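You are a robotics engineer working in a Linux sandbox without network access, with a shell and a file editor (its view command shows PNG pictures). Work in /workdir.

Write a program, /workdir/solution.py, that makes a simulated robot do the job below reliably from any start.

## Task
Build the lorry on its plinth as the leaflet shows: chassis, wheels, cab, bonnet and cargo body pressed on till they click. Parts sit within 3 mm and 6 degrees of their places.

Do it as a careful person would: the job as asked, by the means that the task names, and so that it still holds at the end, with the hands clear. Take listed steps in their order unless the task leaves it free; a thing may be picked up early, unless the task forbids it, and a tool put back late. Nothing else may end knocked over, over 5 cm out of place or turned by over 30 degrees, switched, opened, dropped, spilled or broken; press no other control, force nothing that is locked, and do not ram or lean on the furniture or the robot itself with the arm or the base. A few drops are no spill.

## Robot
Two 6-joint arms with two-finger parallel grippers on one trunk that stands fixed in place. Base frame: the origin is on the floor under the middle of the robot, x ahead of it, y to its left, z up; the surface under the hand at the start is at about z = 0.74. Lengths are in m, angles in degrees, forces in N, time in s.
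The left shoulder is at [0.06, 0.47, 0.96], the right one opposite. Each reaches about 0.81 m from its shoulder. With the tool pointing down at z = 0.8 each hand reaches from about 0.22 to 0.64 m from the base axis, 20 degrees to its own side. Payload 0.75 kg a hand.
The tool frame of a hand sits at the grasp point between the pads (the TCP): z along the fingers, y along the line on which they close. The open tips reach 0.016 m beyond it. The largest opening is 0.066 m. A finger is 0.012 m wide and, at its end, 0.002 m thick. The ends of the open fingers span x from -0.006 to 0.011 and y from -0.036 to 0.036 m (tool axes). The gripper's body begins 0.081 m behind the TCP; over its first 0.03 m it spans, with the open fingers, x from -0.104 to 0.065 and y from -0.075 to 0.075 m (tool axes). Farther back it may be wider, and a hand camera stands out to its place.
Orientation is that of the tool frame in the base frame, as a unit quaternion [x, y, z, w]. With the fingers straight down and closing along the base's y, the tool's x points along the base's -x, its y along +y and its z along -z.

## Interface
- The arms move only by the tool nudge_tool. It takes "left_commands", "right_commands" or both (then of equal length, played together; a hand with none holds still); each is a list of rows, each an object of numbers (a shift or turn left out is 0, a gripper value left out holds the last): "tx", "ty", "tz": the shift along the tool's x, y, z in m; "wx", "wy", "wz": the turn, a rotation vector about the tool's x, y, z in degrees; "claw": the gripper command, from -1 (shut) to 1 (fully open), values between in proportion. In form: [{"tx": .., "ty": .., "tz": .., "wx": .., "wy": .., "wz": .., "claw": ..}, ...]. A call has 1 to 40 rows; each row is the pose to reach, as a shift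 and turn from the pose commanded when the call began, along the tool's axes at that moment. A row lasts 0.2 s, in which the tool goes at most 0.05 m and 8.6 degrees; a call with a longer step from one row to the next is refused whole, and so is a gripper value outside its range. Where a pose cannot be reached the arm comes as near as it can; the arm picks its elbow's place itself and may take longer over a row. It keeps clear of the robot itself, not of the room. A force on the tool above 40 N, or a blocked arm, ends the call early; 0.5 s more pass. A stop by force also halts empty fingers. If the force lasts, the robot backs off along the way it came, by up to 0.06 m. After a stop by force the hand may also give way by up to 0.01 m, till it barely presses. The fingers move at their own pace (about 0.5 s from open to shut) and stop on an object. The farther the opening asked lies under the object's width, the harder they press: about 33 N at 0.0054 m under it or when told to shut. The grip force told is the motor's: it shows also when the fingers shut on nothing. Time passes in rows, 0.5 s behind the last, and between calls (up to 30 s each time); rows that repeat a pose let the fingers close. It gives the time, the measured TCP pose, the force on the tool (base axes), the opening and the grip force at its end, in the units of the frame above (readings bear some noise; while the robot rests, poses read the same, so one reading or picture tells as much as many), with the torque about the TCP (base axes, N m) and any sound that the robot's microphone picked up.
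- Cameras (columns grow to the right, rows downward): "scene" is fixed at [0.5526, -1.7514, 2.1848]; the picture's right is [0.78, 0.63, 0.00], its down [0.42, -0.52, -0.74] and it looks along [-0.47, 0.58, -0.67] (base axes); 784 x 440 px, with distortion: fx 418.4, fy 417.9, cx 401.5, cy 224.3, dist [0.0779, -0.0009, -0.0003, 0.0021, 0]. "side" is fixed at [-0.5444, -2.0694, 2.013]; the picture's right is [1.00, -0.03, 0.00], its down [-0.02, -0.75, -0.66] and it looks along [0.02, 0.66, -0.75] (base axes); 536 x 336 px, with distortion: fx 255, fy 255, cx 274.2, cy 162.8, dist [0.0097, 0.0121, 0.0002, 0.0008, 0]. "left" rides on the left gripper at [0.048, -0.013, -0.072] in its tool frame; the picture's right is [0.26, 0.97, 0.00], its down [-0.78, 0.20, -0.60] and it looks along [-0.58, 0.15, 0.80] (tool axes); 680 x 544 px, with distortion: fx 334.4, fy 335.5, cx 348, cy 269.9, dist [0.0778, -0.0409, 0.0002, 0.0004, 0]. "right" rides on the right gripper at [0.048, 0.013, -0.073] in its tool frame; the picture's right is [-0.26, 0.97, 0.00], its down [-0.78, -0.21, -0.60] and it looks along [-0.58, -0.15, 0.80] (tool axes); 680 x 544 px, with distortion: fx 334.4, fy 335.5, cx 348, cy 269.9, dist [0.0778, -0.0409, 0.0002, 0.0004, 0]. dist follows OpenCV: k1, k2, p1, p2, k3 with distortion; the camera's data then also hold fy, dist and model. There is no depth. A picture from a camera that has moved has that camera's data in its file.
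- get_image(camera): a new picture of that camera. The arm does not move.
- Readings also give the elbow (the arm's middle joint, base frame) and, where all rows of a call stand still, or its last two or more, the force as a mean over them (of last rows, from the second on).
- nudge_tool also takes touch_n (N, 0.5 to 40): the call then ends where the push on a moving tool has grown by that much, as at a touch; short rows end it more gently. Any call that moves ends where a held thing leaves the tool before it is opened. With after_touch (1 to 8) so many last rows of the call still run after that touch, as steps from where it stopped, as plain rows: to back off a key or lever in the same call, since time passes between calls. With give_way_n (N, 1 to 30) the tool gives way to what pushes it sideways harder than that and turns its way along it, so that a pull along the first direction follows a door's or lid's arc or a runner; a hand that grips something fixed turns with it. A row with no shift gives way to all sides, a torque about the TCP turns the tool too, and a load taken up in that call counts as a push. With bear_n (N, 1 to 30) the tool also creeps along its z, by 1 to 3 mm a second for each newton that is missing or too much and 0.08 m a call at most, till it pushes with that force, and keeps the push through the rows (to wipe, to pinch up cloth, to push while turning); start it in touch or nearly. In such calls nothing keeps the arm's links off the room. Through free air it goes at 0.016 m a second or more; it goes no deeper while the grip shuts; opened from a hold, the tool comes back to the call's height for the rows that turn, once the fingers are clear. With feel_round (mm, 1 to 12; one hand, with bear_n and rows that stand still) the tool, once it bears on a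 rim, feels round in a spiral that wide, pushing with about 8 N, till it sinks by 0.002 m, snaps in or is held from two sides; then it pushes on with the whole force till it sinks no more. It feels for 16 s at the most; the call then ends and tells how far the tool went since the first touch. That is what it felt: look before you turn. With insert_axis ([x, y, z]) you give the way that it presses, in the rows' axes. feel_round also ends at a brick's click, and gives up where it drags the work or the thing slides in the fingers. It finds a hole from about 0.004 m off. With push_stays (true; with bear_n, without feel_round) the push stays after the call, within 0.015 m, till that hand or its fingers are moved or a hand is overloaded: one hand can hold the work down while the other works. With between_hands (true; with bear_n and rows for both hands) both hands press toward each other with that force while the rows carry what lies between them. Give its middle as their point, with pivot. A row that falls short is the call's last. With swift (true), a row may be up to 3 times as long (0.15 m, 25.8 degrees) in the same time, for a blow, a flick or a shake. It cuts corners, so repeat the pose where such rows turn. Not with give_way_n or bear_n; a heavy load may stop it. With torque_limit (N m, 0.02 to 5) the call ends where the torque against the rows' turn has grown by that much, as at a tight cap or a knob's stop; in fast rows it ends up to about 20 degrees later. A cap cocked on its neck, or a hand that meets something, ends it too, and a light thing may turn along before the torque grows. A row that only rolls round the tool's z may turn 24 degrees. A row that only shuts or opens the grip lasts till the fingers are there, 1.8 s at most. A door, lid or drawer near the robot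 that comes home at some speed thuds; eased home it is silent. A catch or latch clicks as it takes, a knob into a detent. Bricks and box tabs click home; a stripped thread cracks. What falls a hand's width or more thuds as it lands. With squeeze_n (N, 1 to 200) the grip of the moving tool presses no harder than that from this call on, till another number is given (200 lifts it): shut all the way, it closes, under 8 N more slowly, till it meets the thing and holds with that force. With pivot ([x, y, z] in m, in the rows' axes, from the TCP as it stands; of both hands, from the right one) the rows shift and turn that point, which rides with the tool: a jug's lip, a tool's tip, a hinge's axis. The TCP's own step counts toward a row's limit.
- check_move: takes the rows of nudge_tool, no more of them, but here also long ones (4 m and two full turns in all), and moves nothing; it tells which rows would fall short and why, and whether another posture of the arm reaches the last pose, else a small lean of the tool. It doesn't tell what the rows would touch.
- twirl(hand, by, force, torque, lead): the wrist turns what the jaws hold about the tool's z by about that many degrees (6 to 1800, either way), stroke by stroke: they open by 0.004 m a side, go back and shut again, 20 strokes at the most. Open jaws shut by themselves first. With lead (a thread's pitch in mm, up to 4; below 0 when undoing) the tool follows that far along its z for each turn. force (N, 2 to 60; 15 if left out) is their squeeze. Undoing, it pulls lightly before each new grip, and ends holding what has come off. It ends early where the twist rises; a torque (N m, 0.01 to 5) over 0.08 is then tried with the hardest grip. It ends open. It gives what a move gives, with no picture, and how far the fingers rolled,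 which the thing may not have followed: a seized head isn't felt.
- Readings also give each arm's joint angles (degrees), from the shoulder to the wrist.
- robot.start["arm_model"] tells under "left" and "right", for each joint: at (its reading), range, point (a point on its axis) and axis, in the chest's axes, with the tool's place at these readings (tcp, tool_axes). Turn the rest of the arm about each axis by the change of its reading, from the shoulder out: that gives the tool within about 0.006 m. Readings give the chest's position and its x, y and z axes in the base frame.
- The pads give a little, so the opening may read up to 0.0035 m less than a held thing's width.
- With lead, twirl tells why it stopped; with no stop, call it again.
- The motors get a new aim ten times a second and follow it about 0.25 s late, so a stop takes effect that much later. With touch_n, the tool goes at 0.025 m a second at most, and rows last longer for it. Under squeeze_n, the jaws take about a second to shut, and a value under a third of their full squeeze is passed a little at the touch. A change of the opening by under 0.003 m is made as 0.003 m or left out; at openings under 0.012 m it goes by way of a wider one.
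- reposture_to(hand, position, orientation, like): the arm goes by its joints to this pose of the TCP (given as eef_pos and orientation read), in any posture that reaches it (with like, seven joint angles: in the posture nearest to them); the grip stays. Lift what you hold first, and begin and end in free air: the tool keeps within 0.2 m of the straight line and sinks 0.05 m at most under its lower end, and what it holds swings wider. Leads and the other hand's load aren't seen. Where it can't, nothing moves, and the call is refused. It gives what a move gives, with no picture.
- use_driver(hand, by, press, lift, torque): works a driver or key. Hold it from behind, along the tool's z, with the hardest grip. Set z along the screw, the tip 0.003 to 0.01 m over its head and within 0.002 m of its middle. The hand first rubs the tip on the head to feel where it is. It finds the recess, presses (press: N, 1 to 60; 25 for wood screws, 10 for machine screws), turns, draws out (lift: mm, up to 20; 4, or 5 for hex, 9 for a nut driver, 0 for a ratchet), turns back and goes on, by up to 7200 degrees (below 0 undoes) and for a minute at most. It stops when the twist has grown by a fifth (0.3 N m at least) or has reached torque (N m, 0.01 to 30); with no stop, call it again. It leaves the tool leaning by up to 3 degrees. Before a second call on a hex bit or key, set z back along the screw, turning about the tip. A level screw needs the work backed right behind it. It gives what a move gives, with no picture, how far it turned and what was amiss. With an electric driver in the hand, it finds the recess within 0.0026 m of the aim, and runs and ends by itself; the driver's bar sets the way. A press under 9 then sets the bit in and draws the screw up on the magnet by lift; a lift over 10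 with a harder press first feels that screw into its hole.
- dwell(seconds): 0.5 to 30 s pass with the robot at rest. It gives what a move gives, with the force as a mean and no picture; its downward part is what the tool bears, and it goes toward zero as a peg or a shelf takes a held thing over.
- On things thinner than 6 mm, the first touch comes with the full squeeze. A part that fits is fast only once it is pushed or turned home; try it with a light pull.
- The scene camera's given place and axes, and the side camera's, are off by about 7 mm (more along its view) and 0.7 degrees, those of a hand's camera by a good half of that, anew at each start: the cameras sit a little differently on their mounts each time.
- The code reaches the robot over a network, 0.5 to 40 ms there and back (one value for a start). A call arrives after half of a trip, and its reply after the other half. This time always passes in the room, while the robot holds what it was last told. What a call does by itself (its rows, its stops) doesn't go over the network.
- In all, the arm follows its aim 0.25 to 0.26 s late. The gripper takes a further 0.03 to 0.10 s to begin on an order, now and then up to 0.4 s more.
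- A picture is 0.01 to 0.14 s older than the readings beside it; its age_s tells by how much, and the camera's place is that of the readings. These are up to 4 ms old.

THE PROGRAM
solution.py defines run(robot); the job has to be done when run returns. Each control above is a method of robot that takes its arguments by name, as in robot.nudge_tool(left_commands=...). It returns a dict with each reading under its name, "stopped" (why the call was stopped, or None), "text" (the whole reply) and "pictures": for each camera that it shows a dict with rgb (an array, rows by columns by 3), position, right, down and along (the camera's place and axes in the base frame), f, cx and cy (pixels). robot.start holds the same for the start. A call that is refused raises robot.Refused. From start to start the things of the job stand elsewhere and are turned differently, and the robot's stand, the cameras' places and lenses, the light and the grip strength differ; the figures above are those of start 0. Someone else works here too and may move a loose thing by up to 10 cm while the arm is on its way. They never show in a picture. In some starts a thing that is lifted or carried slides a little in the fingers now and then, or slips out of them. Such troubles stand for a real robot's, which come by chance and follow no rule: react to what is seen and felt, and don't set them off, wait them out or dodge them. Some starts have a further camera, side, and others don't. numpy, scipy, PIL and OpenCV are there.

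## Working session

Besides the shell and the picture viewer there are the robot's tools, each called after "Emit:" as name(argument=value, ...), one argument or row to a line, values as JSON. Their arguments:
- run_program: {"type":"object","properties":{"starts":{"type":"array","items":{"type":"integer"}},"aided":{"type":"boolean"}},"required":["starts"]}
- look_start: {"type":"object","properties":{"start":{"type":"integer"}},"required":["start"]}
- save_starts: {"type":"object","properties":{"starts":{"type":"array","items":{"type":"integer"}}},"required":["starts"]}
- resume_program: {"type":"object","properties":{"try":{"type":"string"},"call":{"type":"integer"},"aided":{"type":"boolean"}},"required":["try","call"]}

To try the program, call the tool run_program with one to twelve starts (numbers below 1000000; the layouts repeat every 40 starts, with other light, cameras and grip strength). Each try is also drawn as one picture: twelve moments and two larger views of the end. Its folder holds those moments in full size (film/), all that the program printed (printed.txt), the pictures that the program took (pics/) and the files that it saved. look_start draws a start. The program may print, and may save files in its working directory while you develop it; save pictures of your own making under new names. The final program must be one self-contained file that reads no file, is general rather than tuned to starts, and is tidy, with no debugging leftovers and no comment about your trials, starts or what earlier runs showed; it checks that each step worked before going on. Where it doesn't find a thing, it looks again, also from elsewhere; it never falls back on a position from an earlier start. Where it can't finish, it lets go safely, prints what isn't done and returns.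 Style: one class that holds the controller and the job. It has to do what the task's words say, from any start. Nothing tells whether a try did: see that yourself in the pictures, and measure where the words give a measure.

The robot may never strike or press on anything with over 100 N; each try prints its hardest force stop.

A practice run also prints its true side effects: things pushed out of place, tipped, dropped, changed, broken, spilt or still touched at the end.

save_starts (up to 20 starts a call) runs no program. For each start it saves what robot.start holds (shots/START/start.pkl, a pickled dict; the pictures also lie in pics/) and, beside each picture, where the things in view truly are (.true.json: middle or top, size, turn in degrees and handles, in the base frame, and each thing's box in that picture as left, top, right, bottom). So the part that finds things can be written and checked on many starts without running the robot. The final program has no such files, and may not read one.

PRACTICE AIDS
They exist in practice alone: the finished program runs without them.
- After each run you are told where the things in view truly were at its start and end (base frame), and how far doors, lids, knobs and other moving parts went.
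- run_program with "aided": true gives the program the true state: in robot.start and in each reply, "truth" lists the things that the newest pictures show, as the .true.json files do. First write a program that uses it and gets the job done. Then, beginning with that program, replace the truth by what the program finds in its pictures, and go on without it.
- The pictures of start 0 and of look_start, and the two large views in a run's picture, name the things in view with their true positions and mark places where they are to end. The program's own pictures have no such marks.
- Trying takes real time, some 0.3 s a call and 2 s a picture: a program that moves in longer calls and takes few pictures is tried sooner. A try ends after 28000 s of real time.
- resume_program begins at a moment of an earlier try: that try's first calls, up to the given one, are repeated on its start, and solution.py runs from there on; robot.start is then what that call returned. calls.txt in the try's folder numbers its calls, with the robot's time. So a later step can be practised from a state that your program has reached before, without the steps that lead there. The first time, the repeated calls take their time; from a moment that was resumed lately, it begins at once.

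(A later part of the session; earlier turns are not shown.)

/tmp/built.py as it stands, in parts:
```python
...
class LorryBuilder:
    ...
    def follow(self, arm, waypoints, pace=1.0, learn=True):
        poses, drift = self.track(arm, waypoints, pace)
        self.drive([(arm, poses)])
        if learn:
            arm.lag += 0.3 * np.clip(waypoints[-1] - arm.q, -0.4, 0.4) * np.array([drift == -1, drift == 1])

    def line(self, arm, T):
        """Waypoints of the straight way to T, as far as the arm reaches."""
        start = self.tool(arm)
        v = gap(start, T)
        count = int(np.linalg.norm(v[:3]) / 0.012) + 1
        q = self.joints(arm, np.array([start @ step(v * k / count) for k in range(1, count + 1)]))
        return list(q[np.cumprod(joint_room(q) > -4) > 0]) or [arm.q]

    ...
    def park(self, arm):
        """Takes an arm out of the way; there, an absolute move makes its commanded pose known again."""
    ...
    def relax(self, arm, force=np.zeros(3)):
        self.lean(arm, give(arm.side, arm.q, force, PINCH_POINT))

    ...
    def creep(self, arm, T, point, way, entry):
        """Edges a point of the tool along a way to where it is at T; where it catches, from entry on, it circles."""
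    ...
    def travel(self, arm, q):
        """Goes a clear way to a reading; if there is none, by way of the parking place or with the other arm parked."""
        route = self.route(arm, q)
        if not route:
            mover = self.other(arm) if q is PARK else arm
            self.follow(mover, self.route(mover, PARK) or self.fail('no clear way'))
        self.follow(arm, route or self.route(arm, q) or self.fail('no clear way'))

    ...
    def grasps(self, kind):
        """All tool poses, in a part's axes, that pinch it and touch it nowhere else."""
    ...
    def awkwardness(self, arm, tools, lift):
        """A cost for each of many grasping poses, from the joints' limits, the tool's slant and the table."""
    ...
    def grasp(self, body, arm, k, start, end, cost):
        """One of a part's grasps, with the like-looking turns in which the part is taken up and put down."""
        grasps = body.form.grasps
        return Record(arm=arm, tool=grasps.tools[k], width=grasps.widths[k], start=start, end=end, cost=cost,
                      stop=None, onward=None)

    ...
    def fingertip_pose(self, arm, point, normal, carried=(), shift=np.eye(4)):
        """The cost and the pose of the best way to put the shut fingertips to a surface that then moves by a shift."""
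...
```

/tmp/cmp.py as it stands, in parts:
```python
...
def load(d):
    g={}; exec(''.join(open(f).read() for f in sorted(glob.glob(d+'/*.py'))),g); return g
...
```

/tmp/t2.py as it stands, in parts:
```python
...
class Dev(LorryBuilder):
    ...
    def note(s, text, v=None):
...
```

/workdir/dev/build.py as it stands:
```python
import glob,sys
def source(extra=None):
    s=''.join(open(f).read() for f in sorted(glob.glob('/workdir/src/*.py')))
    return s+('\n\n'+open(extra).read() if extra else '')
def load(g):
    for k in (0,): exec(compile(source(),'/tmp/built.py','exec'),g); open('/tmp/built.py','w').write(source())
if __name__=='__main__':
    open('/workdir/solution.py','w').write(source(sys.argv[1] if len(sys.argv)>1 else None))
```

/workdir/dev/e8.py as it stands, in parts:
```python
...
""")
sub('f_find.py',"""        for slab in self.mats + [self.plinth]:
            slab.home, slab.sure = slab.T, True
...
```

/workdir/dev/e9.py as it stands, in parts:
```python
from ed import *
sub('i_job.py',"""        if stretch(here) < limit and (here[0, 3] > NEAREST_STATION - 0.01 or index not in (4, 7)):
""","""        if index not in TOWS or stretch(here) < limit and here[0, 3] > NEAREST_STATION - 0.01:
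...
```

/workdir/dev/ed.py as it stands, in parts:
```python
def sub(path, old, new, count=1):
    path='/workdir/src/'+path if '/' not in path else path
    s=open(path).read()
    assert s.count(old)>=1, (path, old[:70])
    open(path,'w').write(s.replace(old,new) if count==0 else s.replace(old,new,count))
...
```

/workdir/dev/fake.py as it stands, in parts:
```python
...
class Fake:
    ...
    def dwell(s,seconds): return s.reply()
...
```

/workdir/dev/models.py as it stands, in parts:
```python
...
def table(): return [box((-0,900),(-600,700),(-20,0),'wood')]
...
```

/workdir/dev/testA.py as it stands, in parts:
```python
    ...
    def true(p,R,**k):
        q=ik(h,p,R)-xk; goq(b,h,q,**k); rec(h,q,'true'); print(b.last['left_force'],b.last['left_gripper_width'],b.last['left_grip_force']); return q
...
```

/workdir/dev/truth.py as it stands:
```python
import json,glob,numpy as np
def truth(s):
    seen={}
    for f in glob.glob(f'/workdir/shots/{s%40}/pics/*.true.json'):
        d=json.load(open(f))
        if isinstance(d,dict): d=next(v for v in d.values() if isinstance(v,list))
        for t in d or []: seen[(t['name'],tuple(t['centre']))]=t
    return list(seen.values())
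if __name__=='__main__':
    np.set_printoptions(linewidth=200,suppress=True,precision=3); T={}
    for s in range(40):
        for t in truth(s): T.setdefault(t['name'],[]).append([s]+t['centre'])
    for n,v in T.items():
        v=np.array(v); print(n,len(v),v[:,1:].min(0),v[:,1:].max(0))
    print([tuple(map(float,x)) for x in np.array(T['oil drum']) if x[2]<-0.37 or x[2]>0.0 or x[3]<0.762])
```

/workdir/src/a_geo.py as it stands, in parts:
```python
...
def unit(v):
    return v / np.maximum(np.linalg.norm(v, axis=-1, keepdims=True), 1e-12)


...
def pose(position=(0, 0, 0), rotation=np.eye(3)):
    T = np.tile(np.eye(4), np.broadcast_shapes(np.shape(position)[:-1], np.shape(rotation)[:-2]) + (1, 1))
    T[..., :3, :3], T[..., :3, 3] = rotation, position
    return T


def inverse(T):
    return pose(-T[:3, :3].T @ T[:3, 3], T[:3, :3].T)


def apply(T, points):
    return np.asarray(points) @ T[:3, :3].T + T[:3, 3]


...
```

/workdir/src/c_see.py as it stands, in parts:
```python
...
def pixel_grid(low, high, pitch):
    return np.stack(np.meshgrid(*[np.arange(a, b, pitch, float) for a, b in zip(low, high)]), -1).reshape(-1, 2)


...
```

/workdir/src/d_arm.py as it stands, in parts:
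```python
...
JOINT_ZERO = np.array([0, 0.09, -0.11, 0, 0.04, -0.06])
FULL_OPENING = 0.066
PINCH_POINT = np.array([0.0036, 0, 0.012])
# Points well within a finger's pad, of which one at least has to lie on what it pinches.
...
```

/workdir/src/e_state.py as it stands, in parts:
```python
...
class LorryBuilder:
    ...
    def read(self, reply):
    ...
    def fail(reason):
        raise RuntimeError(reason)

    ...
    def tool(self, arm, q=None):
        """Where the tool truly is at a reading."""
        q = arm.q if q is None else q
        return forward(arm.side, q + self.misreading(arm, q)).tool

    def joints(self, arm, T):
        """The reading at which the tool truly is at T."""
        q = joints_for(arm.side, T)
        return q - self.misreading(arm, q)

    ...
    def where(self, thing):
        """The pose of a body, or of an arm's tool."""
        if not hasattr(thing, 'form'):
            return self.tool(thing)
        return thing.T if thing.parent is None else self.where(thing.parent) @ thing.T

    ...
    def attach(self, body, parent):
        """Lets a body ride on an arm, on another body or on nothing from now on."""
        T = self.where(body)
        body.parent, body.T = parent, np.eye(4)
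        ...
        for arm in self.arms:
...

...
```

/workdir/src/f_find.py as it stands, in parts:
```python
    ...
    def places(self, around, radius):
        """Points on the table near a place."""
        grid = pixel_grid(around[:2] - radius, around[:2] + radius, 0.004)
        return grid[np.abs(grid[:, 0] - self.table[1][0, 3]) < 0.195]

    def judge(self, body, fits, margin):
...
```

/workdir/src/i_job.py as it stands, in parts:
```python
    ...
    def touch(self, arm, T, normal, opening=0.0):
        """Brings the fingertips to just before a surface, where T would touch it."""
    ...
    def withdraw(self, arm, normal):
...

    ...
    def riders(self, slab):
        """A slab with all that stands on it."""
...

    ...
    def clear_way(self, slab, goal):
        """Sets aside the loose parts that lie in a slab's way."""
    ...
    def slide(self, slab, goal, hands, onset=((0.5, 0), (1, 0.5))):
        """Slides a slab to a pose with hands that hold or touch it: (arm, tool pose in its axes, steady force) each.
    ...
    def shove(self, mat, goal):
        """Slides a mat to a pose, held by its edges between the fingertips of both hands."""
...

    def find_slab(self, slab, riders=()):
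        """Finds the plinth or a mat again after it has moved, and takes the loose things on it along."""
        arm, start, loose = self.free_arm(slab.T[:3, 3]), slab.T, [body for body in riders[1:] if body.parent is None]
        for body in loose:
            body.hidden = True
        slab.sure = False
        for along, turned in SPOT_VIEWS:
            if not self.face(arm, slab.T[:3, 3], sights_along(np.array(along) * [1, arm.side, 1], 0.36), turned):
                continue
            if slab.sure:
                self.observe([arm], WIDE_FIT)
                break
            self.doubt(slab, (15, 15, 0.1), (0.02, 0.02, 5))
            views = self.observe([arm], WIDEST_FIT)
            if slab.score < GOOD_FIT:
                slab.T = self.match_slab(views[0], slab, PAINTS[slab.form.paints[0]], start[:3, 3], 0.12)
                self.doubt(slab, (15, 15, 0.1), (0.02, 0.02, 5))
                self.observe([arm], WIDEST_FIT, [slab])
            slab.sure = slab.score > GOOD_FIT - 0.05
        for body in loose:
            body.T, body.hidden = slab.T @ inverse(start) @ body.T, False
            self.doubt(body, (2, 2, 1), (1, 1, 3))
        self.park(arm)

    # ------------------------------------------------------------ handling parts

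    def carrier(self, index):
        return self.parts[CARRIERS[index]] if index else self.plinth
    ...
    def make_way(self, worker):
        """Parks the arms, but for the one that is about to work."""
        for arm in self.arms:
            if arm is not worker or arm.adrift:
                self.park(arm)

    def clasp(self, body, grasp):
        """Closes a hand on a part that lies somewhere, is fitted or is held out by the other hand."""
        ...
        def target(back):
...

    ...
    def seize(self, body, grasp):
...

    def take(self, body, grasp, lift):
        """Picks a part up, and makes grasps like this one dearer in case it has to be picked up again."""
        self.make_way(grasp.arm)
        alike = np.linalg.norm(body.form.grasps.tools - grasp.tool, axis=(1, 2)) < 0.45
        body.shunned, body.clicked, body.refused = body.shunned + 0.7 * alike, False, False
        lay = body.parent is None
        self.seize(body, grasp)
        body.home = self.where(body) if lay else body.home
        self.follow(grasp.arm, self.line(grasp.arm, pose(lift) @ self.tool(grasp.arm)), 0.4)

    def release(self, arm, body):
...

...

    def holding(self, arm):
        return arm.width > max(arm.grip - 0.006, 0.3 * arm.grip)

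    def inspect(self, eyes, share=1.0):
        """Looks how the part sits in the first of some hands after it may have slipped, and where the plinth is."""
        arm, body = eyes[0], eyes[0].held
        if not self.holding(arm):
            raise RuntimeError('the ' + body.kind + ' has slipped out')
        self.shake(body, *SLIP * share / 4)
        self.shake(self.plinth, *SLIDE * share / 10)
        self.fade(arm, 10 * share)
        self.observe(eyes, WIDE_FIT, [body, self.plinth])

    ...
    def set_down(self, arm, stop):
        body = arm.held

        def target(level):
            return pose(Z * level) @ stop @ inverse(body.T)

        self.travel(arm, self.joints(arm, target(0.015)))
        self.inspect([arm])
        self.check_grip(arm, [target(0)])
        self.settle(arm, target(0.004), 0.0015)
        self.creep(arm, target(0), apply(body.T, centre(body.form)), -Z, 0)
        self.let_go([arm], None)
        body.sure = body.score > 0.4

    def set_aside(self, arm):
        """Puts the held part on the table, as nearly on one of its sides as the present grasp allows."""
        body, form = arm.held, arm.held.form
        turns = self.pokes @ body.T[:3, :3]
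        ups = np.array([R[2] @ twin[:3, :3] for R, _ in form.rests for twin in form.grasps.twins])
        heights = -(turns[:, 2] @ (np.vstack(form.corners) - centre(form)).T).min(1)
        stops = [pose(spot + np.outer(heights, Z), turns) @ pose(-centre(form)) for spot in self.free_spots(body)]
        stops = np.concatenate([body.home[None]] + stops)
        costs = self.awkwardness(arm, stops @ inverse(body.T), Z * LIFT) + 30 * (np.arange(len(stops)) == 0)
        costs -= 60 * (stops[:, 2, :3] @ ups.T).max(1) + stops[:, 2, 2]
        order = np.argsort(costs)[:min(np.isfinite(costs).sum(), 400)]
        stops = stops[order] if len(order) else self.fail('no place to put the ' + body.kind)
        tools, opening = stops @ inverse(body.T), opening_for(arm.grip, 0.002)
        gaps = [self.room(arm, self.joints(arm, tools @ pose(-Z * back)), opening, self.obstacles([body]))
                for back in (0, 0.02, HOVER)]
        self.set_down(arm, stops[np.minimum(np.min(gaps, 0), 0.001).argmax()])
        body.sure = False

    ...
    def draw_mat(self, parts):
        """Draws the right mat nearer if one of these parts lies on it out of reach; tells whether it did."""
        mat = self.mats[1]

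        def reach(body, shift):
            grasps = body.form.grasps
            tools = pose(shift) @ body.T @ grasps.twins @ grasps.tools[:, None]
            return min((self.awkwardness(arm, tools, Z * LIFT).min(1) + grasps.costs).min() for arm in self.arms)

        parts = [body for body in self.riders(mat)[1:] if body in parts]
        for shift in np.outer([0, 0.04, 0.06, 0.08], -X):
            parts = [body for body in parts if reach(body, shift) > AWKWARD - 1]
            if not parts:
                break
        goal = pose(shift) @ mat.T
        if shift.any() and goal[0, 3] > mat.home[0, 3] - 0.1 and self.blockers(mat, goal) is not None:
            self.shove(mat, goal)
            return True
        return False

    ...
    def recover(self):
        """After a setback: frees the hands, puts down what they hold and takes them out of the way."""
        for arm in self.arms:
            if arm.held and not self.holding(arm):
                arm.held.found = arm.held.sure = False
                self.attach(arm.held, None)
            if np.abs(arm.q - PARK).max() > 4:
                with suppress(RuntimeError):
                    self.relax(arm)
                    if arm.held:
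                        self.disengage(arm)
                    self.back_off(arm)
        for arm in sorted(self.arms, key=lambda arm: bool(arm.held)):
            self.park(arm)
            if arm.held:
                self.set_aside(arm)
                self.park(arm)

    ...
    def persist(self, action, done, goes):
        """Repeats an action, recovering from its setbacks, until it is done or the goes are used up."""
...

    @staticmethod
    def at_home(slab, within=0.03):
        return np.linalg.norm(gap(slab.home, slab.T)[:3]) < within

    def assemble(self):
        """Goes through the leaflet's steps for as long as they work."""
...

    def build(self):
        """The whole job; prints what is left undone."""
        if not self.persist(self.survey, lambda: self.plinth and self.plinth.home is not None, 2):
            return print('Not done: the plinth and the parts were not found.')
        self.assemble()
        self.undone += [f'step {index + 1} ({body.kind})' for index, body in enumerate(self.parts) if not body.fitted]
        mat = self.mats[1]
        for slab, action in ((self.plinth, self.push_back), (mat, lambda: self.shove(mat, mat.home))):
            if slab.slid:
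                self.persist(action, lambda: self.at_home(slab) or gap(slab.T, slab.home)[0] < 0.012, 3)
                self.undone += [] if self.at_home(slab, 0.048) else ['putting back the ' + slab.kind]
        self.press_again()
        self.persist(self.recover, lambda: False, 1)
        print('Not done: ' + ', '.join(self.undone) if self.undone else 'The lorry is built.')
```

```bash
cd /workdir/runs; grep -A22 -B3 "#648 nudge" 035_start63/log.txt | cut -c1-190; echo; grep -A16 -B3 "#624 nudge" 028_start50/log.txt | cut -c1-190
```

```text
  #644 nudge_ l n4 [-0.4  1.2 19.7] F[-0.2 -0.8 -0.1] w65.7 g0 
  look [114] tool [ 0.  -0.3 -0. ] plinth [ 0.  0. -0.] left:0.70/91 righ:0.47/170 plin:0.50/475 cab:0.59/1471 stee:0.49/298 roof:0.51/96 carg:0.40/93 drum:0.65/62
  #647 nudge_ l n2 [0. 0. 0.] F[-0.6  0.   0.3] w59.4 g33 
  #648 nudge_ l n5 [ -2.9  -1.5 -29.2] F[-2.4  0.5  0.4] w2.6 g31 stopped in row 5 (left hand): the held thing left the tool; the commanded pose is now the measured one
  912 7 cab: SETBACK RuntimeError('stopped in row 5 (left hand): the held thing left the tool; the commanded pose is now the measured one') 
    at attempt><lambda>>fit>take>follow>drive
  #649 nudge_ l n2 [ -2.8   3.7 -14.1] F[-1.4  0.4 -1.6] w2.6 g33 
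  #650 nudge_ l n10 [  1.4  -2.6 -45.4] F[ 0.9 -0.4 -0.8] w2.6 g33 
  #651 nudge_ l n17 [ 120.5 -268.1 -156.2] F[ 1.5 -0.4  1. ] w2.6 g33 
  #652 repost l n0  F[-0.6  0.3 -0.9] w2.6 g33 
  #653 nudge_ l n2 [0. 0. 0.] F[-0.7  0.4 -0.3] w66.0 g0 heard: thud
  #654 nudge_ l n11 [-209.  -130.9   66.8] F[-3.   0.2 -0.8] w66.0 g0 
  look [115] tool [-0.1  1.2  0.6] plinth [0. 0. 0.] left:0.79/201 plin:0.56/156 stee:0.57/119 seat:0.55/147 seat:0.56/178 tank:0.54/145
  #657 nudge_ l n31 [19.  95.2 38.9] F[ 1.3  0.4 -0.9] w66.0 g0 
  look [116] tool [-1.7 -0.3  0.4] plinth [ 0. -0. -0.] left:0.62/542 righ:0.59/189 plin:0.63/808 bonn:0.59/517 stee:0.57/133 seat:0.45/118 seat:0.58/159 wind:0.41/58 roof:0.67/100 tank:0.47
  #660 nudge_ l n40 [ 44.3  60.2 114.5] F[-4.5  1.5 -0.6] w66.0 g0 
  #661 nudge_ l n22 [-57.   11.1 -57. ] F[-5.2  4.3 -1.4] w66.0 g0 
  look [117] tool [ 1.5  0.6 -1.1] plinth [-0.1 -0.   0. ] left:0.71/493 plin:0.36/147 bonn:0.62/437 stee:0.59/129 seat:0.51/130 seat:0.51/54 tank:0.48/202
  948 7 cab: judge cab found False sure False at [449.8 413.2 950.8] up [ 8. -6. -1.] | 64(c292 s0.17 n200) 62(c527 s0.14 n395) 42(c441 s0.11 n248) -5(c523 s0.10 n513) 
  #664 nudge_ l n2 [0. 0. 0.] F[-3.3  2.9 -0.9] w66.0 g0 
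  #665 nudge_ l n31 [-185.  -187.7  -31.9] F[ 0.3 -0.2  0.1] w66.0 g0 
  look [118] tool [0.2 1.6 0.7] plinth [ 0. -0.  0.] left:0.62/389 plin:0.55/325 bonn:0.64/528 stee:0.60/105 seat:0.62/102 seat:0.61/104 tank:0.53/138
  #668 nudge_ l n34 [23.4 42.5 27.7] F[-1.1 -0.1  1. ] w66.0 g0 
  look [119] tool [-0.7 -0.9  0.1] plinth [ 0.1 -0.  -0. ] left:0.63/462 righ:0.59/239 plin:0.64/550 bonn:0.69/448 stee:0.59/116 seat:0.63/132 seat:0.61/145 wind:0.47/62 roof:0.55/93 carg:0.
  #671 nudge_ l n40 [26.8 58.3 15.3] F[-3.4  0.9 -1.5] w66.0 g0 
  #672 nudge_ l n21 [-56.5 -23.7  -7.8] F[ 2.1 -0.8  1. ] w66.0 g0 

  look [128] tool [0.  0.1 0. ] plinth [-0.  0. -0.] left:0.72/101 righ:0.52/90 plin:0.48/401 cab:0.58/1544 bonn:0.30/68 stee:0.45/337
  #622 nudge_ l n3 [ 0.   0.2 -0.4] F[ 1.3 -0.1 -1. ] w65.7 g0 
  #623 nudge_ l n2 [0. 0. 0.] F[ 1.  -0.2  0.2] w59.3 g33 
  #624 nudge_ l n5 [ -0.4   0.  -29.5] F[0.4 0.1 1.8] w2.7 g33 stopped in row 5 (left hand): the held thing left the tool; the commanded pose is now the measured one
  919 7 cab: SETBACK RuntimeError('stopped in row 5 (left hand): the held thing left the tool; the commanded pose is now the measured one') 
    at attempt><lambda>>fit>follow>drive
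  #625 nudge_ l n2 [ -1.    5.3 -15.6] F[ 0.2 -0.6 -1.8] w2.7 g32 
  #626 nudge_ l n10 [ -0.8   1.4 -46.5] F[ 1.8 -0.6 -0.5] w2.7 g33 
  #627 nudge_ l n17 [  77.7 -260.4 -165. ] F[ 0.  -0.1 -1. ] w2.7 g33 
  #628 repost l n0  F[-1.2  0.4 -1.3] w2.7 g34 
  #629 nudge_ l n2 [0. 0. 0.] F[-0.6 -0.6  0.4] w65.7 g0 heard: thud
  #630 nudge_ l n10 [-208.   -85.3   64.5] F[ 0.1 -0.3  0.1] w65.7 g0 
  look [129] tool [-0.4  0.5 -0.3] plinth [0. 0. 0.] left:0.80/206 plin:0.36/193 chas:0.33/78 whee:0.34/78 stee:0.48/108 seat:0.51/187 tank:0.66/215
  #633 nudge_ l n33 [ 37.5 110.2  31.6] F[-0.3  0.9 -0.2] w65.7 g0 
  look [130] tool [ 0.5 -0.3 -0. ] plinth [ 0. -0.  0.] left:0.49/638 righ:0.57/151 plin:0.55/531 bonn:0.09/522 stee:0.46/133 seat:0.35/173 seat:0.33/88 wind:0.29/61 roof:0.58/98 tank:0.57/2
  #636 nudge_ l n40 [ 27.3 100.7 118. ] F[-5.4  1.5 -1.2] w65.7 g0 
  #637 nudge_ l n20 [-61.6  -0.3 -60.6] F[ 3.7 -2.7  0.3] w65.7 g0 
  look [131] tool [0.3 0.2 0.1] plinth [ 0. -0.  0.] left:0.75/302 plin:0.40/384 bonn:0.17/339 stee:0.43/124 seat:0.39/80 tank:0.55/201
  956 7 cab: judge cab found False sure False at [368.6 481.8 802.7] up [ 8. -0.  6.] | 458(c950 s0.28 n602) 37(c634 s0.11 n441) 3(c-7 s0.31 n459) -16(c451 s0.09 n451) 
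  #640 nudge_ l n2 [0. 0. 0.] F[ 2.9 -1.7  0.2] w65.7 g0 
```

```bash
cd /workdir/runs; for x in "017_start5 224" "024_start7 201"; do set -- $x; grep -A7 -B2 "#$2 nudge" $1/log.txt | cut -c1-190; echo; done; grep -h -E "search (wheel|seat|tank|drum|engine|cab|windscreen|tailgate) from" 03[3-5]*/log.txt | python3 -c "
import sys,re,numpy as np
for l in sys.stdin:
    v=[float(x) for x in re.findall(r'-?\d+\.\d*',l.split('from')[1])]
    if np.linalg.norm(v[1:4])>4: print(l.strip()[:120])"
```

```text
  look [43] tool [-0.1 -0.2 -0.2] plinth [ 0.  0. -0.] left:0.67/412 whee:0.57/420 radi:0.61/315 bonn:0.48/78
  #223 nudge_ l n2 [0. 0. 0.] F[-0.5 -0.3 -0.7] w52.2 g33 
  #224 nudge_ l n5 [  5.9   9.1 -28.8] F[ 0.4  0.4 -1.3] w50.4 g33 
  #225 nudge_ l n20 [335.5 -93.   48.2] F[-0.8  0.3  1.3] w0.0 g23 stopped in row 17 (left hand): the held thing left the tool; the commanded pose is now the measured one
  334 2 wheel: SETBACK RuntimeError('stopped in row 17 (left hand): the held thing left the tool; the commanded pose is now the measured one') 
    at persist><lambda>>fit>insert>lower>travel>follow>drive
  #227 nudge_ l n10 [  2.2   1.2 -44.7] F[ 0.8 -1.2  0.6] w0.0 g23 
  #228 nudge_ l n17 [-252.5  194.1 -192.7] F[ 0.  -1.1 -0.3] w0.0 g23 
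  #229 repost l n0  F[-0.3  1.  -0.6] w0.0 g23 
  #230 nudge_ l n2 [0. 0. 0.] F[-0.7  0.4 -0.3] w66.1 g0 

  look [43] tool [-0.1  0.1  0.3] plinth [-0.  0.  0.] left:0.52/630 plin:0.53/614 whee:0.38/507 radi:0.61/105 cab:0.63/56 bonn:0.50/698 stee:0.47/185 seat:0.42/63 carg:0.48/55
  #200 nudge_ l n2 [0. 0. 0.] F[-0.3 -0.3  0.1] w51.9 g29 
  #201 nudge_ l n5 [ -2.3  -6.  -29.5] F[-0.1  0.3 -0.8] w50.3 g29 
  #202 nudge_ l n25 [-347.   141.6   18.4] F[-5.2  4.6  8.5] w50.3 g29 
  323 2 wheel: search wheel from 0.25 [ 6.3  0.3 -1.2] [-0.   3.3 -1.7]
  look [44] tool [-0.5  0.4 -0.1] plinth [-0.1 -0.4 -0. ] hand [ 1.1 -0.8  7.2 -1.6  0.7  0.3] righ:0.41/219 plin:0.46/724 whee:0.44/562 wind:0.44/98 roof:0.60/145 drum:0.36/84 drum:0.28/42 
  #205 nudge_ r n2 [0. 0. 0.] F[ 1.6 -0.2 -0.1] w65.5 g0 
  #206 nudge_ r n22 [-49.9 471.5  91.2] F[1.3 2.5 0.1] w65.5 g0 
  look [45, 46] tool [0.3 0.1 0.5] plinth [0.1 0.5 0. ] hand [-0.5  0.   0.8 -0.1  0.6 -0.1] left:0.73/166 righ:0.47/290 plin:0.53/1408 whee:0.47/721 bonn:0.61/461 wind:0.42/98 roof:0.63/327
  #210 nudge_ l n3 [-10.2   0.7  -5.7] F[ 1.  -0.5 -0.4] w50.3 g29 

404 2 wheel: search wheel from 0.41 [3.8 0.2 5. ] [-0.1  1.4  2.7]
1466 12 windscreen: search windscreen from 0.39 [-0.2  1.  -5. ] [ 2.9  0.3 -0. ]
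```

```bash
cd /workdir/runs; for d in 035_*; do echo $d; grep -E "tow |push back|: found|slid" $d/log.txt | grep -v judge | cut -c1-170; done; cat ../dev/t_job.py; sed -n 1,200p ../dev/harness.py
```

```text
035_start58
  560 4 wheel: tow left 0.5 [-77.6  24.1   0.1] [ 0.   0.  -2.8]
  593 4 wheel: slid [-11.9   6.4  -0.1] [-0.  -0.   0.5]
  620 4 wheel: found [ 4.4  5.4 -0.2] [-0.  -0.   1.6]
 2471 end: push back left [[-1.6, -1.3, -0.1], [-0.6, -0.6, 0.4]] [69.8 -8.9  0. ] [ 0.  -0.   0.3]
 2508 end: slid [-2.8 -0.1  0. ] [-0.  -0.  -0.2]
 2541 end: found [-2.1  2.2 -0.1] [-0.  -0.  -0.2]
035_start61
  622 4 wheel: tow left 1.3 [-102.    32.5    0.2] [ 0.   0.  -1.2]
  652 4 wheel: slid [-8.1  5.3 -0.2] [-0.  -0.   0.1]
  678 4 wheel: found [10.1  4.  -0.2] [-0.  -0.   0.8]
 2574 end: push back left [[-1.6, -1.6, -1.4], [0.1, -0.6, -0.7]] [ 91.8 -11.7   0. ] [-0.  -0.   0.3]
 2612 end: slid [-2.4  3.4  0. ] [-0.  -0.   1.4]
 2644 end: found [-3.  13.3 -0. ] [-0.  -0.  -0.4]
035_start62
  540 4 wheel: tow left 0.5 [-70.3  16.9   0.1] [ 0. -0.  3.]
  572 4 wheel: slid [-8.2  4.8 -0.1] [-0.   0.  -0.7]
  599 4 wheel: found [ 4.5  3.  -0.2] [-0.   0.  -1.9]
 2319 end: push back left [[-1.6, -1.5, -0.3], [-0.3, -0.6, 0.5]] [62.8 -9.2 -0. ] [-0.  -0.  -1.8]
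 2349 end: slid [-4.9  2.6 -0. ] [-0.  -0.   1.5]
 2380 end: found [-4.9  3.8 -0.1] [-0.  -0.   1.5]
035_start63
  573 4 wheel: tow left 0.6 [-85.1  24.4   0.1] [-0.1  0.  -2.7]
  603 4 wheel: slid [-9.7  6.3 -0.1] [ 0.1 -0.   0.6]
  630 4 wheel: found [ 8.4  4.5 -0.2] [ 0.1 -0.   1.3]
 2517 end: push back left [[-1.6, -1.6, -0.7], [-0.7, -1.0, -0.3]] [77.3 -9.1  0. ] [-0.  -0.   1.4]
 2552 end: slid [-2.3  1.1 -0. ] [ 0.  -0.   1.1]
 2583 end: found [-3.5  9.7 -0.2] [-0.  -0.  -1.1]
035_start64
  164 survey: slid [-2.1 -0.6 -0. ] [ 0.  -0.  -0.3]
  626 4 wheel: tow left 0.7 [-96.1  31.8   0. ] [-0.  -0.  -0.2]
  657 4 wheel: slid [-9.8  6.3 -0.1] [-0.   0.  -0.2]
  682 4 wheel: found [ 5.2  4.2 -0.1] [0.  0.  0.5]
 2680 end: push back left [[-1.6, -1.4, -0.2], [0.1, -0.3, 0.6]] [ 89.5 -12.    0. ] [ 0.  -0.  -0.5]
 2710 end: slid [-3.   0.1  0. ] [-0.  -0.   0.4]
 2744 end: found [-2.7  2.4 -0.1] [-0.  -0.   0.5]
 2781 end: slid [2.2 0.  0.1] [ 0.  -0.  -0.3]
035_start65
  527 4 wheel: tow left 0.6 [-71.5  38.5   0.1] [-0.1  0.  -1. ]
  558 4 wheel: slid [-7.1  4.9 -0. ] [ 0.1 -0.   0.3]
  585 4 wheel: found [ 6.   4.6 -0.1] [ 0.1 -0.   0.4]
 2334 end: push back left [[-1.6, -1.6, -0.5], [-0.5, -0.8, 0.1]] [64.4 -8.8  0. ] [-0.  -0.  -0.7]
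 2369 end: slid [-7.2 -1.9  0. ] [ 0.  -0.   0.7]
 2402 end: found [-6.7  7.1 -0. ] [-0.  -0.   0.8]
035_start68
035_start70
  616 4 wheel: tow left 0.5 [-75.7  18.8   0.2] [0.  0.  3.7]
  652 4 wheel: slid [-5.8  3.3 -0.1] [-0.  -0.  -0.7]
  680 4 wheel: found [ 4.4  2.  -0.2] [-0.  -0.  -1.9]
 2409 end: push back left [[-1.6, -0.7, 0.5], [-0.2, 0.3, 1.3]] [68.9 -9.5 -0. ] [-0.   0.  -0.8]
 2442 end: slid [-2.7  3.7  0. ] [-0.  -0.   1.1]
 2473 end: found [-1.4  5.6 -0. ] [-0.  -0.   1.4]
def run(robot):
    b = Dev(robot)
    try:
        b.build()
    except Exception:
        b.write(traceback.format_exc()); print(traceback.format_exc()[-300:])
    b.finish()
import pickle, time, traceback
np.set_printoptions(precision=1, suppress=True, linewidth=200)
LIMIT = 12
SUBSETS = {}
KNOWN = {0: [0.338, 0.436, 0.99, 0.289, -0.012, 1.015], 1: [0.318, 0.361, 1.042, 0.399, -0.593, 0.937], 2: [0.353, 0.457, 0.99, 0.287, 0.037, 0.95], 3: [0.296, 0.422, 1.044, 0.287, 0.032, 0.95], 4: [0.394, 0.38, 1.005, 0.287, -0.046, 1.061], 5: [0.332, 0.351, 1.034, 0.286, 0.044, 0.95], 6: [0.334, 0.299, 1.028, 0.354, -0.01, 0.984], 7: [0.36, 0.453, 1.079, 0.409, -0.558, 0.938], 8: [0.32, 0.417, 1.03, 0.403, -0.581, 0.94], 9: [0.319, 0.448, 1.01, 0.286, 0.045, 0.95], 10: [0.321, 0.36, 1.007, 0.289, 0.017, 0.951], 11: [0.359, 0.295, 1.022, 0.353, 0.004, 0.98], 12: [0.413, 0.41, 0.996, 0.406, -0.571, 0.941], 13: [0.381, 0.439, 1.038, 0.402, -0.585, 0.938], 14: [0.348, 0.454, 1.045, 0.401, -0.587, 0.937], 15: [0.458, 0.386, 0.984, 0.353, -0.032, 1.03], 16: [0.423, 0.389, 0.981, 0.396, -0.604, 0.987], 17: [0.381, 0.377, 1.025, 0.29, 0.007, 1.007], 18: [0.35, 0.328, 0.981, 0.29, -0.006, 1.003], 19: [0.35, 0.416, 1.077, 0.29, 0.005, 1.04], 20: [0.378, 0.359, 0.998, 0.29, -0.006, 1.056], 21: [0.348, 0.363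, 1.007, 0.29, -0.016, 1.019], 22: [0.355, 0.449, 0.997, 0.287, 0.032, 0.95], 23: [0.371, 0.443, 0.976, 0.399, -0.594, 0.938], 24: [0.345, 0.346, 0.999, 0.396, -0.605, 0.975], 25: [0.371, 0.443, 0.989, 0.29, 0.001, 0.999], 26: [0.393, 0.433, 1.038, 0.399, -0.592, 0.938], 27: [0.442, 0.385, 1.049, 0.29, 0.008, 1.037], 28: [0.396, 0.432, 1.023, 0.287, 0.035, 0.95], 29: [0.307, 0.331, 1.072, 0.289, 0.006, 0.951], 30: [0.358, 0.421, 1.019, 0.4, -0.592, 0.94], 31: [0.348, 0.471, 1.045, 0.289, 0.018, 0.95], 32: [0.368, 0.32, 1.018, 0.35, -0.056, 1.02], 33: [0.364, 0.316, 0.976, 0.399, -0.595, 0.981], 34: [0.334, 0.332, 1.02, 0.288, -0.028, 1.022], 35: [0.296, 0.345, 1.077, 0.394, -0.606, 0.942], 36: [0.444, 0.358, 1.024, 0.391, -0.616, 0.959], 37: [0.26, 0.4, 0.982, 0.41, -0.561, 0.962], 38: [0.401, 0.403, 1.036, 0.353, -0.028, 0.99], 39: [0.342, 0.346, 0.988, 0.29, 0.006, 1.049]}
class Logged:
    def __init__(s, robot, log): s.robot, s.log, s.start, s.Refused, s.n, s.t, s.calls, s.pictures, s.truth, s.last = robot, log, robot.start, robot.Refused, 0, 0, [], {}, {}, []
    def __getattr__(s, name):
        def call(**k):
            r = getattr(s.robot, name)(**k); s.n += 1
            if r.get('truth'): s.last = r['truth'] if isinstance(r['truth'], list) else next((v for v in r['truth'].values() if isinstance(v, list)), [])
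            if name == 'get_image':
                s.pictures[k['camera']] = r['pictures'][k['camera']]
                if 'heard' in r['text']: s.log('  #%d image %s' % (s.n, r['text']))
                return r
            s.t = r.get('time', s.t)
            hands = [h for h in ('left', 'right') if h + '_commands' in k or k.get('hand') == h]
            s.calls.append((s.n, name, k, {a: b for a, b in r.items() if a not in ('pictures', 'truth')}))
            if name == 'dwell' and 'heard' not in r['text']: return r
            if name == 'nudge_tool' and max(len(k.get(h + '_commands', [])) for h in hands) == 1 and 'heard' not in r['text'] and not r['stopped']: return r
            extra = [l for l in r['text'].splitlines() if not l.startswith(('time', 'left', 'right', 'chest'))]
            s.log('  #%d %s %s %s' % (s.n, name[:6], ' '.join('%s n%d %s F%s w%.1f g%.0f' % (h[0], len(k.get(h + '_commands', [])),
                  np.array([k[h + '_commands'][-1][a] * 1e3 for a in ('tx', 'ty', 'tz')]) if h + '_commands' in k else '', np.array(r[h + '_force']), r[h + '_gripper_width'] * 1e3, r[h + '_grip_force']) for h in hands),
                  {a: b for a, b in k.items() if a not in ('left_commands', 'right_commands', 'position', 'orientation', 'like', 'hand')} or '') + ' | '.join(extra))
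            return r
        return call
class Dev(LorryBuilder):
    def __init__(s, robot):
        s.file = open('log.txt', 'w'); s.k = 0; s.tag = 'survey'; s.store = open('views.pkl', 'wb'); s.servo = open('servo.pkl', 'wb')
        super().__init__(Logged(robot, s.write))
    def skips(s, index):
        p = np.r_[s.robot.start['left_eef_pos'], s.robot.start['right_eef_pos']]; k = min(KNOWN, key=lambda k: np.abs(p - KNOWN[k]).max())
        return index not in SUBSETS.get(k, range(20))
    def write(s, text): s.file.write(text + '\n'); s.file.flush()
    def note(s, text, v=None):
        s.write('%5.0f %s: %s %s' % (s.robot.t, s.tag, text, '' if v is None else '%s %s' % (v[:3] * 1e3, np.degrees(v[3:]))))
        if text.startswith(('before', 'crept', 'result')) and s.robot.last:
            out = []
            for b in (s.parts[int(s.tag.split()[0])], s.plinth):
                c = [x for x in s.robot.last if 'centre' in x and b.kind[:4].replace('tank', 'fuel') in x['name'].replace('cab roof', 'roof').replace('cab', 'cab ')]
                if c:
                    x = min(c, key=lambda x: np.linalg.norm(x['centre'] - s.middle(b))); out.append(((s.middle(b) - x['centre']) * 1e3, x.get('tilt')))
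            if len(out) == 2: s.write('        truth: est-true rel. plinth %s tilt %s (plinth %s)' % (out[0][0] - out[1][0], out[0][1], out[1][0]))
    def setback(s, e):
        s.setbacks = getattr(s, 'setbacks', 0) + 1
        s.note('SETBACK %r' % e); s.write(''.join(traceback.format_tb(e.__traceback__)[-4:]) if type(e) is not RuntimeError else '    at ' + '>'.join(f.name for f in traceback.extract_tb(e.__traceback__)))
        if s.setbacks >= LIMIT: raise SystemError('too many setbacks')
    def judge(s, body, fits, margin):
        super().judge(body, fits, margin)
        s.note('judge %s found %s sure %s at %s up %s | ' % (body.kind, body.found, body.sure, s.middle(body) * 1e3, np.round(body.T[2, :3] * 10)) + ' '.join('%.0f(c%.0f s%.2f n%d)' % (f.rating, f.colours, f.score, f.seen) for f in fits))
    def shove(s, slab, goal):
        s.note('shove ' + slab.kind, gap(slab.T, goal)); super().shove(slab, goal); s.note('shoved', gap(goal, slab.T))
    def snapshot(s):
        return dict(bodies=[(b.kind, b.T.copy(), b.found, None if b.parent is None else getattr(b.parent, 'name', None) or [x is b.parent for x in s.bodies].index(True)) for b in s.bodies],
                    cal=[a.calibration.copy() for a in s.arms], reply={k: v for k, v in s.reply.items() if k != 'pictures'}, cov=np.float32(s.covariance.diagonal()))
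    def trace(s, left, aside, load, keenness, stuck): s.traced.append((left * 1e3, np.linalg.norm(aside) * 1e3, load, keenness, stuck, *aside * 1e3))
    def creep(s, *a):
        s.traced = []
        try: super().creep(*a)
        finally:
            t = np.array(s.traced); pickle.dump((s.tag, s.robot.n, t), s.servo); s.servo.flush(); e = max(1, len(t) // 14)
            s.write('  creep e%.0f n%d (left/aside/press) ' % (a[-1] * 1e3, len(t)) + ' '.join('%.1f/%.1f/%.0f' % tuple(r[:3]) for r in t[::-1][::e][::-1]))
    def search(s, body, views):
        score, T = body.score, body.T; super().search(body, views); s.note('search %s from %.2f' % (body.kind, score), gap(T, body.T))
    def look(s, arms):
        views = super().look(arms)
        for view in views:
            s.k += 1; view.k = s.k; pic = dict(s.robot.pictures[view.arm.name]); pic['rgb'] = s.robot.n
            pickle.dump((view.arm.name, pic, s.snapshot(), s.tag), s.store); s.store.flush()
        return views
    def observe(s, arms, *a, **k):
        tools, held, plinth = [s.tool(arm) for arm in arms], arms[0].held, s.plinth.T; T = held and held.T
        views = super().observe(arms, *a, **k)
        for view in views:
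            items, owners = s.scene(view); im = np.ascontiguousarray((255 * np.clip(view.rgb / 255, 0, 1) ** 0.75).astype(np.uint8)[..., ::-1])
            e = outline(view, items, [i for i, o in enumerate(owners) if o is not None], 4.0)
            for (u, v), i in zip(e.uv, e.item): im[int(v + .5), int(u + .5)] = (0, 255, 255) if owners[i] is held else (255, 0, 255)
            cv2.putText(im, '%d %s' % (view.k, s.tag), (5, 535), 0, 0.7, (0, 255, 0), 2); cv2.imwrite('ov%03d.jpg' % view.k, im, [1, 85])
        mm = np.array([1e3] * 3 + [57.3] * 3)
        s.write('  look %s tool %s plinth %s ' % ([v.k for v in views], gap(tools[0], s.tool(arms[0]))[:3] * 1e3, (gap(plinth, s.plinth.T) * mm)[[0, 1, 5]])
                + ('hand %s ' % (gap(T @ inverse(T), held.T @ inverse(T)) * mm) if held else '') + ' '.join('%s:%.2f/%d' % (b.kind[:4], b.score, b.seen) for b in s.bodies if b.found and b.seen > 40 and (not b.fitted or b.score < 0.45)))
        return views
    def finish(s):
        pickle.dump(s.robot.calls, open('calls.pkl', 'wb'))
```

```bash
cd /workdir; python3 - <<'EOF'
import json,glob
rows=[]
for s in range(40):
    for f in sorted(glob.glob(f'shots/{s}/pics/*.true.json')):
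        d=json.load(open(f)); d=d if isinstance(d,list) else next(v for v in d.values() if isinstance(v,list))
        p=[t for t in d if 'plinth' in t['name']]
        if p: rows.append((p[0].get('centre') or p[0].get('middle'),s,p[0].get('turn'))); break
for c,s,t in sorted(rows,key=lambda r:r[0][1]): print(s,[round(x,3) for x in c[:2]],end='; ')
EOF
cat dev/replay.py | sed -n 1,60p | cut -c1-220
```

```text
17 [0.456, 0.024]; 35 [0.476, 0.028]; 27 [0.453, 0.029]; 25 [0.45, 0.037]; 15 [0.513, 0.04]; 29 [0.507, 0.042]; 14 [0.459, 0.043]; 33 [0.47, 0.043]; 36 [0.559, 0.043]; 3 [0.362, 0.045]; 13 [0.465, 0.045]; 24 [0.465, 0.045]; 21 [0.475, 0.046]; 4 [0.458, 0.047]; 39 [0.511, 0.048]; 34 [0.47, 0.05]; 38 [0.455, 0.05]; 26 [0.457, 0.051]; 20 [0.564, 0.053]; 28 [0.37, 0.053]; 30 [0.451, 0.053]; 2 [0.404, 0.054]; 8 [0.477, 0.054]; 11 [0.555, 0.055]; 16 [0.527, 0.055]; 18 [0.458, 0.056]; 22 [0.451, 0.057]; 23 [0.458, 0.057]; 1 [0.463, 0.061]; 6 [0.464, 0.064]; 32 [0.478, 0.065]; 31 [0.408, 0.083]; 7 [0.415, 0.087]; 9 [0.408, 0.093]; 12 [0.408, 0.1]; 19 [0.465, 0.101]; 0 [0.505, 0.102]; 37 [0.47, 0.102]; 5 [0.4, 0.106]; 10 [0.456, 0.108]; """offline: rebuild the survey state from a run's raw.pkl"""
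import pickle,glob,os,sys,time
sys.path.insert(0,'/workdir/dev')
import build; build.load(globals())
from truth import truth
np.set_printoptions(precision=2,suppress=True,linewidth=200)
RUNS={int(d.split('start')[1]):d for d in sorted(glob.glob('/workdir/runs/009_start*')+glob.glob('/workdir/runs/01[0-3]_start*')) if os.path.exists(d+'/raw.pkl')}
def replay(start,folder=None):
    raw=pickle.load(open((folder or RUNS[start])+'/raw.pkl','rb'))
    class R:
        start=raw[0][2]
        def get_image(s,camera):
            c,p,r=raw.pop(0); assert c==camera; b.read(r); return {'pictures':{c:p}}
    b=LorryBuilder(R()); b.face=lambda *a,**k:None; b.park=lambda *a,**k:None
    return b,b.survey()
def overlay(b,view,scale=1,only=None,crop=None):
    items,owners=b.scene(view)
    im=cv2.resize(np.clip(view.rgb,0,255).astype(np.uint8),None,fx=scale,fy=scale,interpolation=cv2.INTER_CUBIC)
    ch=[i for i,o in enumerate(owners) if o is not None and (only is None or any(o is x for x in only))]
    if ch:
        e=outline(view,items,ch,2.0)
        for u,v in (e.uv+.5)*scale-.5: cv2.circle(im,(int(round(u)),int(round(v))),0,(255,0,255),-1)
    return im
def sheet(ims,cols,name):
    h=max(i.shape[0] for i in ims); w=max(i.shape[1] for i in ims)
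    ims=[cv2.copyMakeBorder(i,0,h-i.shape[0],0,w-i.shape[1],0) for i in ims]
    ims+= [np.zeros_like(ims[0])]*(-len(ims)%cols)
    cv2.imwrite(name,np.vstack([np.hstack(ims[k:k+cols]) for k in range(0,len(ims),cols)])[...,::-1])
def crop(b,view,body,size=300,dots=True,pad=1.25):
    P=apply(inverse(b.camera(view))@b.where(body),np.vstack(body.form.corners)); uv=pixels(view,P); c=(uv.min(0)+uv.max(0))/2; h=np.ptp(uv,axis=0).max()/2*pad+4
    k=size/(2*h); M=np.array([[k,0,-k*(c[0]-h)],[0,k,-k*(c[1]-h)]]); im=cv2.warpAffine(view.rgb,M,(size,size),flags=cv2.INTER_CUBIC)
    im=(255*np.clip(im/255,0,1)**0.7).astype(np.uint8); items,owners=b.scene(view)
    if dots:
        e=outline(view,items,[i for i,o in enumerate(owners) if o is body],max(1.0,5/k))
        for u,v in e.uv@M[:,:2].T+M[:,2]: cv2.circle(im,(int(round(u)),int(round(v))),1,(255,0,255),-1)
    return im
def state(s):
    """survey state with the parts found (cached)"""
    f=f'/workdir/dev/cache/state{s}.pkl'; os.makedirs('/workdir/dev/cache',exist_ok=True)
    if not os.path.exists(f):
        b,views=replay(s); b.parts=[b.add_body(k) for k,*_ in STEPS]
        for p,T in zip(b.parts,pickle.load(open(f'/tmp/found{s}.pkl','rb'))): p.T,p.found=T,True
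        pickle.dump(dict(T=[x.T for x in b.bodies],cal=[a.calibration for a in b.arms],reply=b.reply),open(f,'wb'))
    d=pickle.load(open(f,'rb'))
    class R: start=d['reply']
    b=LorryBuilder(R())
    for k,T in zip(['left mat','right mat','plinth']+[x[0] for x in STEPS],d['T']): x=b.add_body(k); x.T,x.found=T,True
    b.mats,b.plinth,b.parts=b.bodies[:2],b.bodies[2],b.bodies[3:]
    for a,c in zip(b.arms,d['cal']): a.calibration=np.r_[c,np.zeros(24-len(c))]
    for _,T in b.furniture: T[:2,3]=b.mats[0].T[:2,3]
    return b
```

```bash
cd /workdir; diff -rq src dev/bak/src_036; cat > /tmp/e7.py <<'EOF'
from ed import *
sub('d_arm.py',"FULL_OPENING = 0.066\n","FULL_OPENING, SHUT = 0.066, 0.0008\n")
sub('f_find.py','''        grid = pixel_grid(around[:2] - radius, around[:2] + radius, 0.004)
        return grid[np.abs(grid[:, 0] - self.table[1][0, 3]) < 0.195]
''','''        middle = self.table[1][0, 3]
        around = np.array([np.clip(around[0], middle - 0.195, middle + 0.195), around[1]])
        grid = pixel_grid(around - radius, around + radius, 0.004)
        return grid[np.abs(grid[:, 0] - middle) < 0.195]
''')
sub('i_job.py','''    def find_slab(self, slab, riders=()):
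''','''    def push_aside(self):
        """Pushes the plinth sideways toward where it came from, with a fingertip against its edge."""
        plinth, aside = self.plinth, gap(self.plinth.T, self.plinth.home)[1]
        arm = self.left if aside < 0 else self.right
        goal, normal = plinth.T @ pose(Y * aside * 0.6), plinth.T[:3, 1] * arm.side
        self.clear_way(plinth, goal)
        self.make_way(None)
        edge = apply(plinth.T, plinth.form.highs[0] * [0, arm.side, 0.55])
        cost, T = self.fingertip_pose(arm, edge, normal, self.riders(plinth), goal @ inverse(plinth.T))
        hold = inverse(plinth.T) @ T if np.isfinite(cost) else self.fail('no way to push the plinth')
        self.note(f'push aside {arm.name} {cost:.1f}', gap(plinth.T, goal))  # dev
        self.touch(arm, T, normal)
        self.slide(plinth, goal, [(arm, hold, 0 * Z)])
        self.withdraw(arm, normal)
        self.find_slab(plinth)
        self.note('found', gap(goal, plinth.T))  # dev

    def find_slab(self, slab, riders=()):
''')
sub('i_job.py','''        self.make_way(grasp.arm)
        alike = np.linalg.norm(body.form.grasps.tools - grasp.tool, axis=(1, 2)) < 0.45
        body.shunned, body.clicked, body.refused = body.shunned + 0.7 * alike, False, False
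        lay = body.parent is None
        self.seize(body, grasp)
        body.home = self.where(body) if lay else body.home
        self.follow(grasp.arm, self.line(grasp.arm, pose(lift) @ self.tool(grasp.arm)), 0.4)
''','''        arm, lay = grasp.arm, body.parent is None
        self.make_way(arm)
        alike = np.linalg.norm(body.form.grasps.tools - grasp.tool, axis=(1, 2)) < 0.45
        body.shunned, body.clicked, body.refused = body.shunned + 0.7 * alike, False, False
        self.seize(body, grasp)
        start, body.home = self.tool(arm), self.where(body) if lay else body.home
        try:
            self.follow(arm, self.line(arm, pose(lift) @ start), 0.4)
        finally:
            if self.has_slipped(arm):
                self.put_back(arm, start, -unit(lift))
                self.fail('the ' + body.kind + ' has slipped in the fingers')

    @staticmethod
    def has_slipped(arm):
        return arm.width < max(arm.grip - 0.005, 0.3 * arm.grip)

    def put_back(self, arm, start, way):
        """Lowers whatever still hangs in the fingers along the way that it came, and lets it go once it stands."""
        body, T = arm.held, start @ arm.held.T
        self.relax(arm)
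        if arm.width > SHUT:
            arm.grip = arm.width
            self.creep(arm, start, PINCH_POINT, way, 0)
            self.release(arm, body)
        self.attach(body, None)
        body.T, body.found, body.sure = T, False, False
''')
sub('i_job.py','''    def holding(self, arm):
        return arm.width > max(arm.grip - 0.006, 0.3 * arm.grip)

''','')
sub('i_job.py','''        if not self.holding(arm):
            raise RuntimeError('the ' + body.kind + ' has slipped out')
''','''        if self.has_slipped(arm):
            self.fail('the ' + body.kind + ' has slipped in the fingers')
''')
sub('i_job.py',"        self.travel(arm, self.joints(arm, target(0.015)))\n","        self.travel(arm, self.joints(arm, target(0.025)))\n")
sub('i_job.py','''        """Puts the held part on the table, as nearly on one of its sides as the present grasp allows."""
''','''        """Puts the held part on the table, as nearly on one of its sides as the present grasp allows.

        A wheel that stood upright rather goes back to its cradle, where it cannot roll away."""
''')
sub('i_job.py','''        costs = self.awkwardness(arm, stops @ inverse(body.T), Z * LIFT) + 30 * (np.arange(len(stops)) == 0)
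''','''        costs = self.awkwardness(arm, stops @ inverse(body.T), Z * LIFT)
        costs[0] += -30 if body.kind == 'wheel' and abs(body.home[2, 2]) < 0.3 else 30
''')
sub('i_job.py','''        for arm in self.arms:
            if arm.held and not self.holding(arm):
                arm.held.found = arm.held.sure = False
                self.attach(arm.held, None)
''','''        self.read(self.robot.dwell(seconds=1.0))
        for arm in self.arms:
            if arm.held and arm.width < SHUT:
                arm.held.found = arm.held.sure = False
                self.attach(arm.held, None)
            arm.grip = min(arm.grip, arm.width + 0.001)
''')
sub('i_job.py','''            self.park(arm)
            if arm.held:
                self.set_aside(arm)
                self.park(arm)
''','''            if arm.held:
                self.make_way(arm)
                self.set_aside(arm)
            self.park(arm)
''')
sub('i_job.py','''    @staticmethod
    def at_home(slab, within=0.03):
        return np.linalg.norm(gap(slab.home, slab.T)[:3]) < within

''','')
sub('i_job.py','''    def build(self):
''','''    def tidy_up(self):
        """Slides the plinth and the right mat back toward where they were."""
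        def way_home(slab):
            return gap(slab.T, slab.home)[:2] * slab.slid

        def far_enough(slab):
            return way_home(slab)[0] < 0.012 or np.linalg.norm(way_home(slab)) < 0.03

        plinth, mat = self.plinth, self.mats[1]
        self.persist(self.push_back, lambda: far_enough(plinth), 3)
        self.persist(self.push_aside, lambda: abs(way_home(plinth)[1]) < 0.038, 2)
        self.persist(lambda: self.shove(mat, mat.home), lambda: far_enough(mat), 3)
        astray = [slab for slab in (plinth, mat) if np.linalg.norm(way_home(slab)) > 0.048]
        self.undone += ['putting back the ' + slab.kind for slab in astray]

    def build(self):
''')
sub('i_job.py','''        mat = self.mats[1]
        for slab, action in ((self.plinth, self.push_back), (mat, lambda: self.shove(mat, mat.home))):
            if slab.slid:
                self.persist(action, lambda: self.at_home(slab) or gap(slab.T, slab.home)[0] < 0.012, 3)
                self.undone += [] if self.at_home(slab, 0.048) else ['putting back the ' + slab.kind]
''','''        self.tidy_up()
''')
EOF
dev/py /tmp/e7.py; awk 'length>120' src/*.py | grep -v '# dev'; grep -n "holding\|at_home\|raise RuntimeError" src/*.py; grep -h -E "w[0-9.]+ g(2[0-9]|3[0-9])" runs/03[3-5]*/log.txt | grep -o -E "w[0-2]\.[0-9] g" | sort | uniq -c
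```

```text
src/e_state.py:105:        raise RuntimeError(reason)
src/f_find.py:45:                raise RuntimeError('no place to look from')
src/g_move.py:27:            raise RuntimeError(self.reply['stopped'])
src/i_job.py:339:            raise RuntimeError('the ' + arm.held.kind + ' sits badly in the fingers')
   2056 w0.0 g
     35 w2.6 g
     91 w2.7 g
    152 w2.8 g
     24 w2.9 g
```

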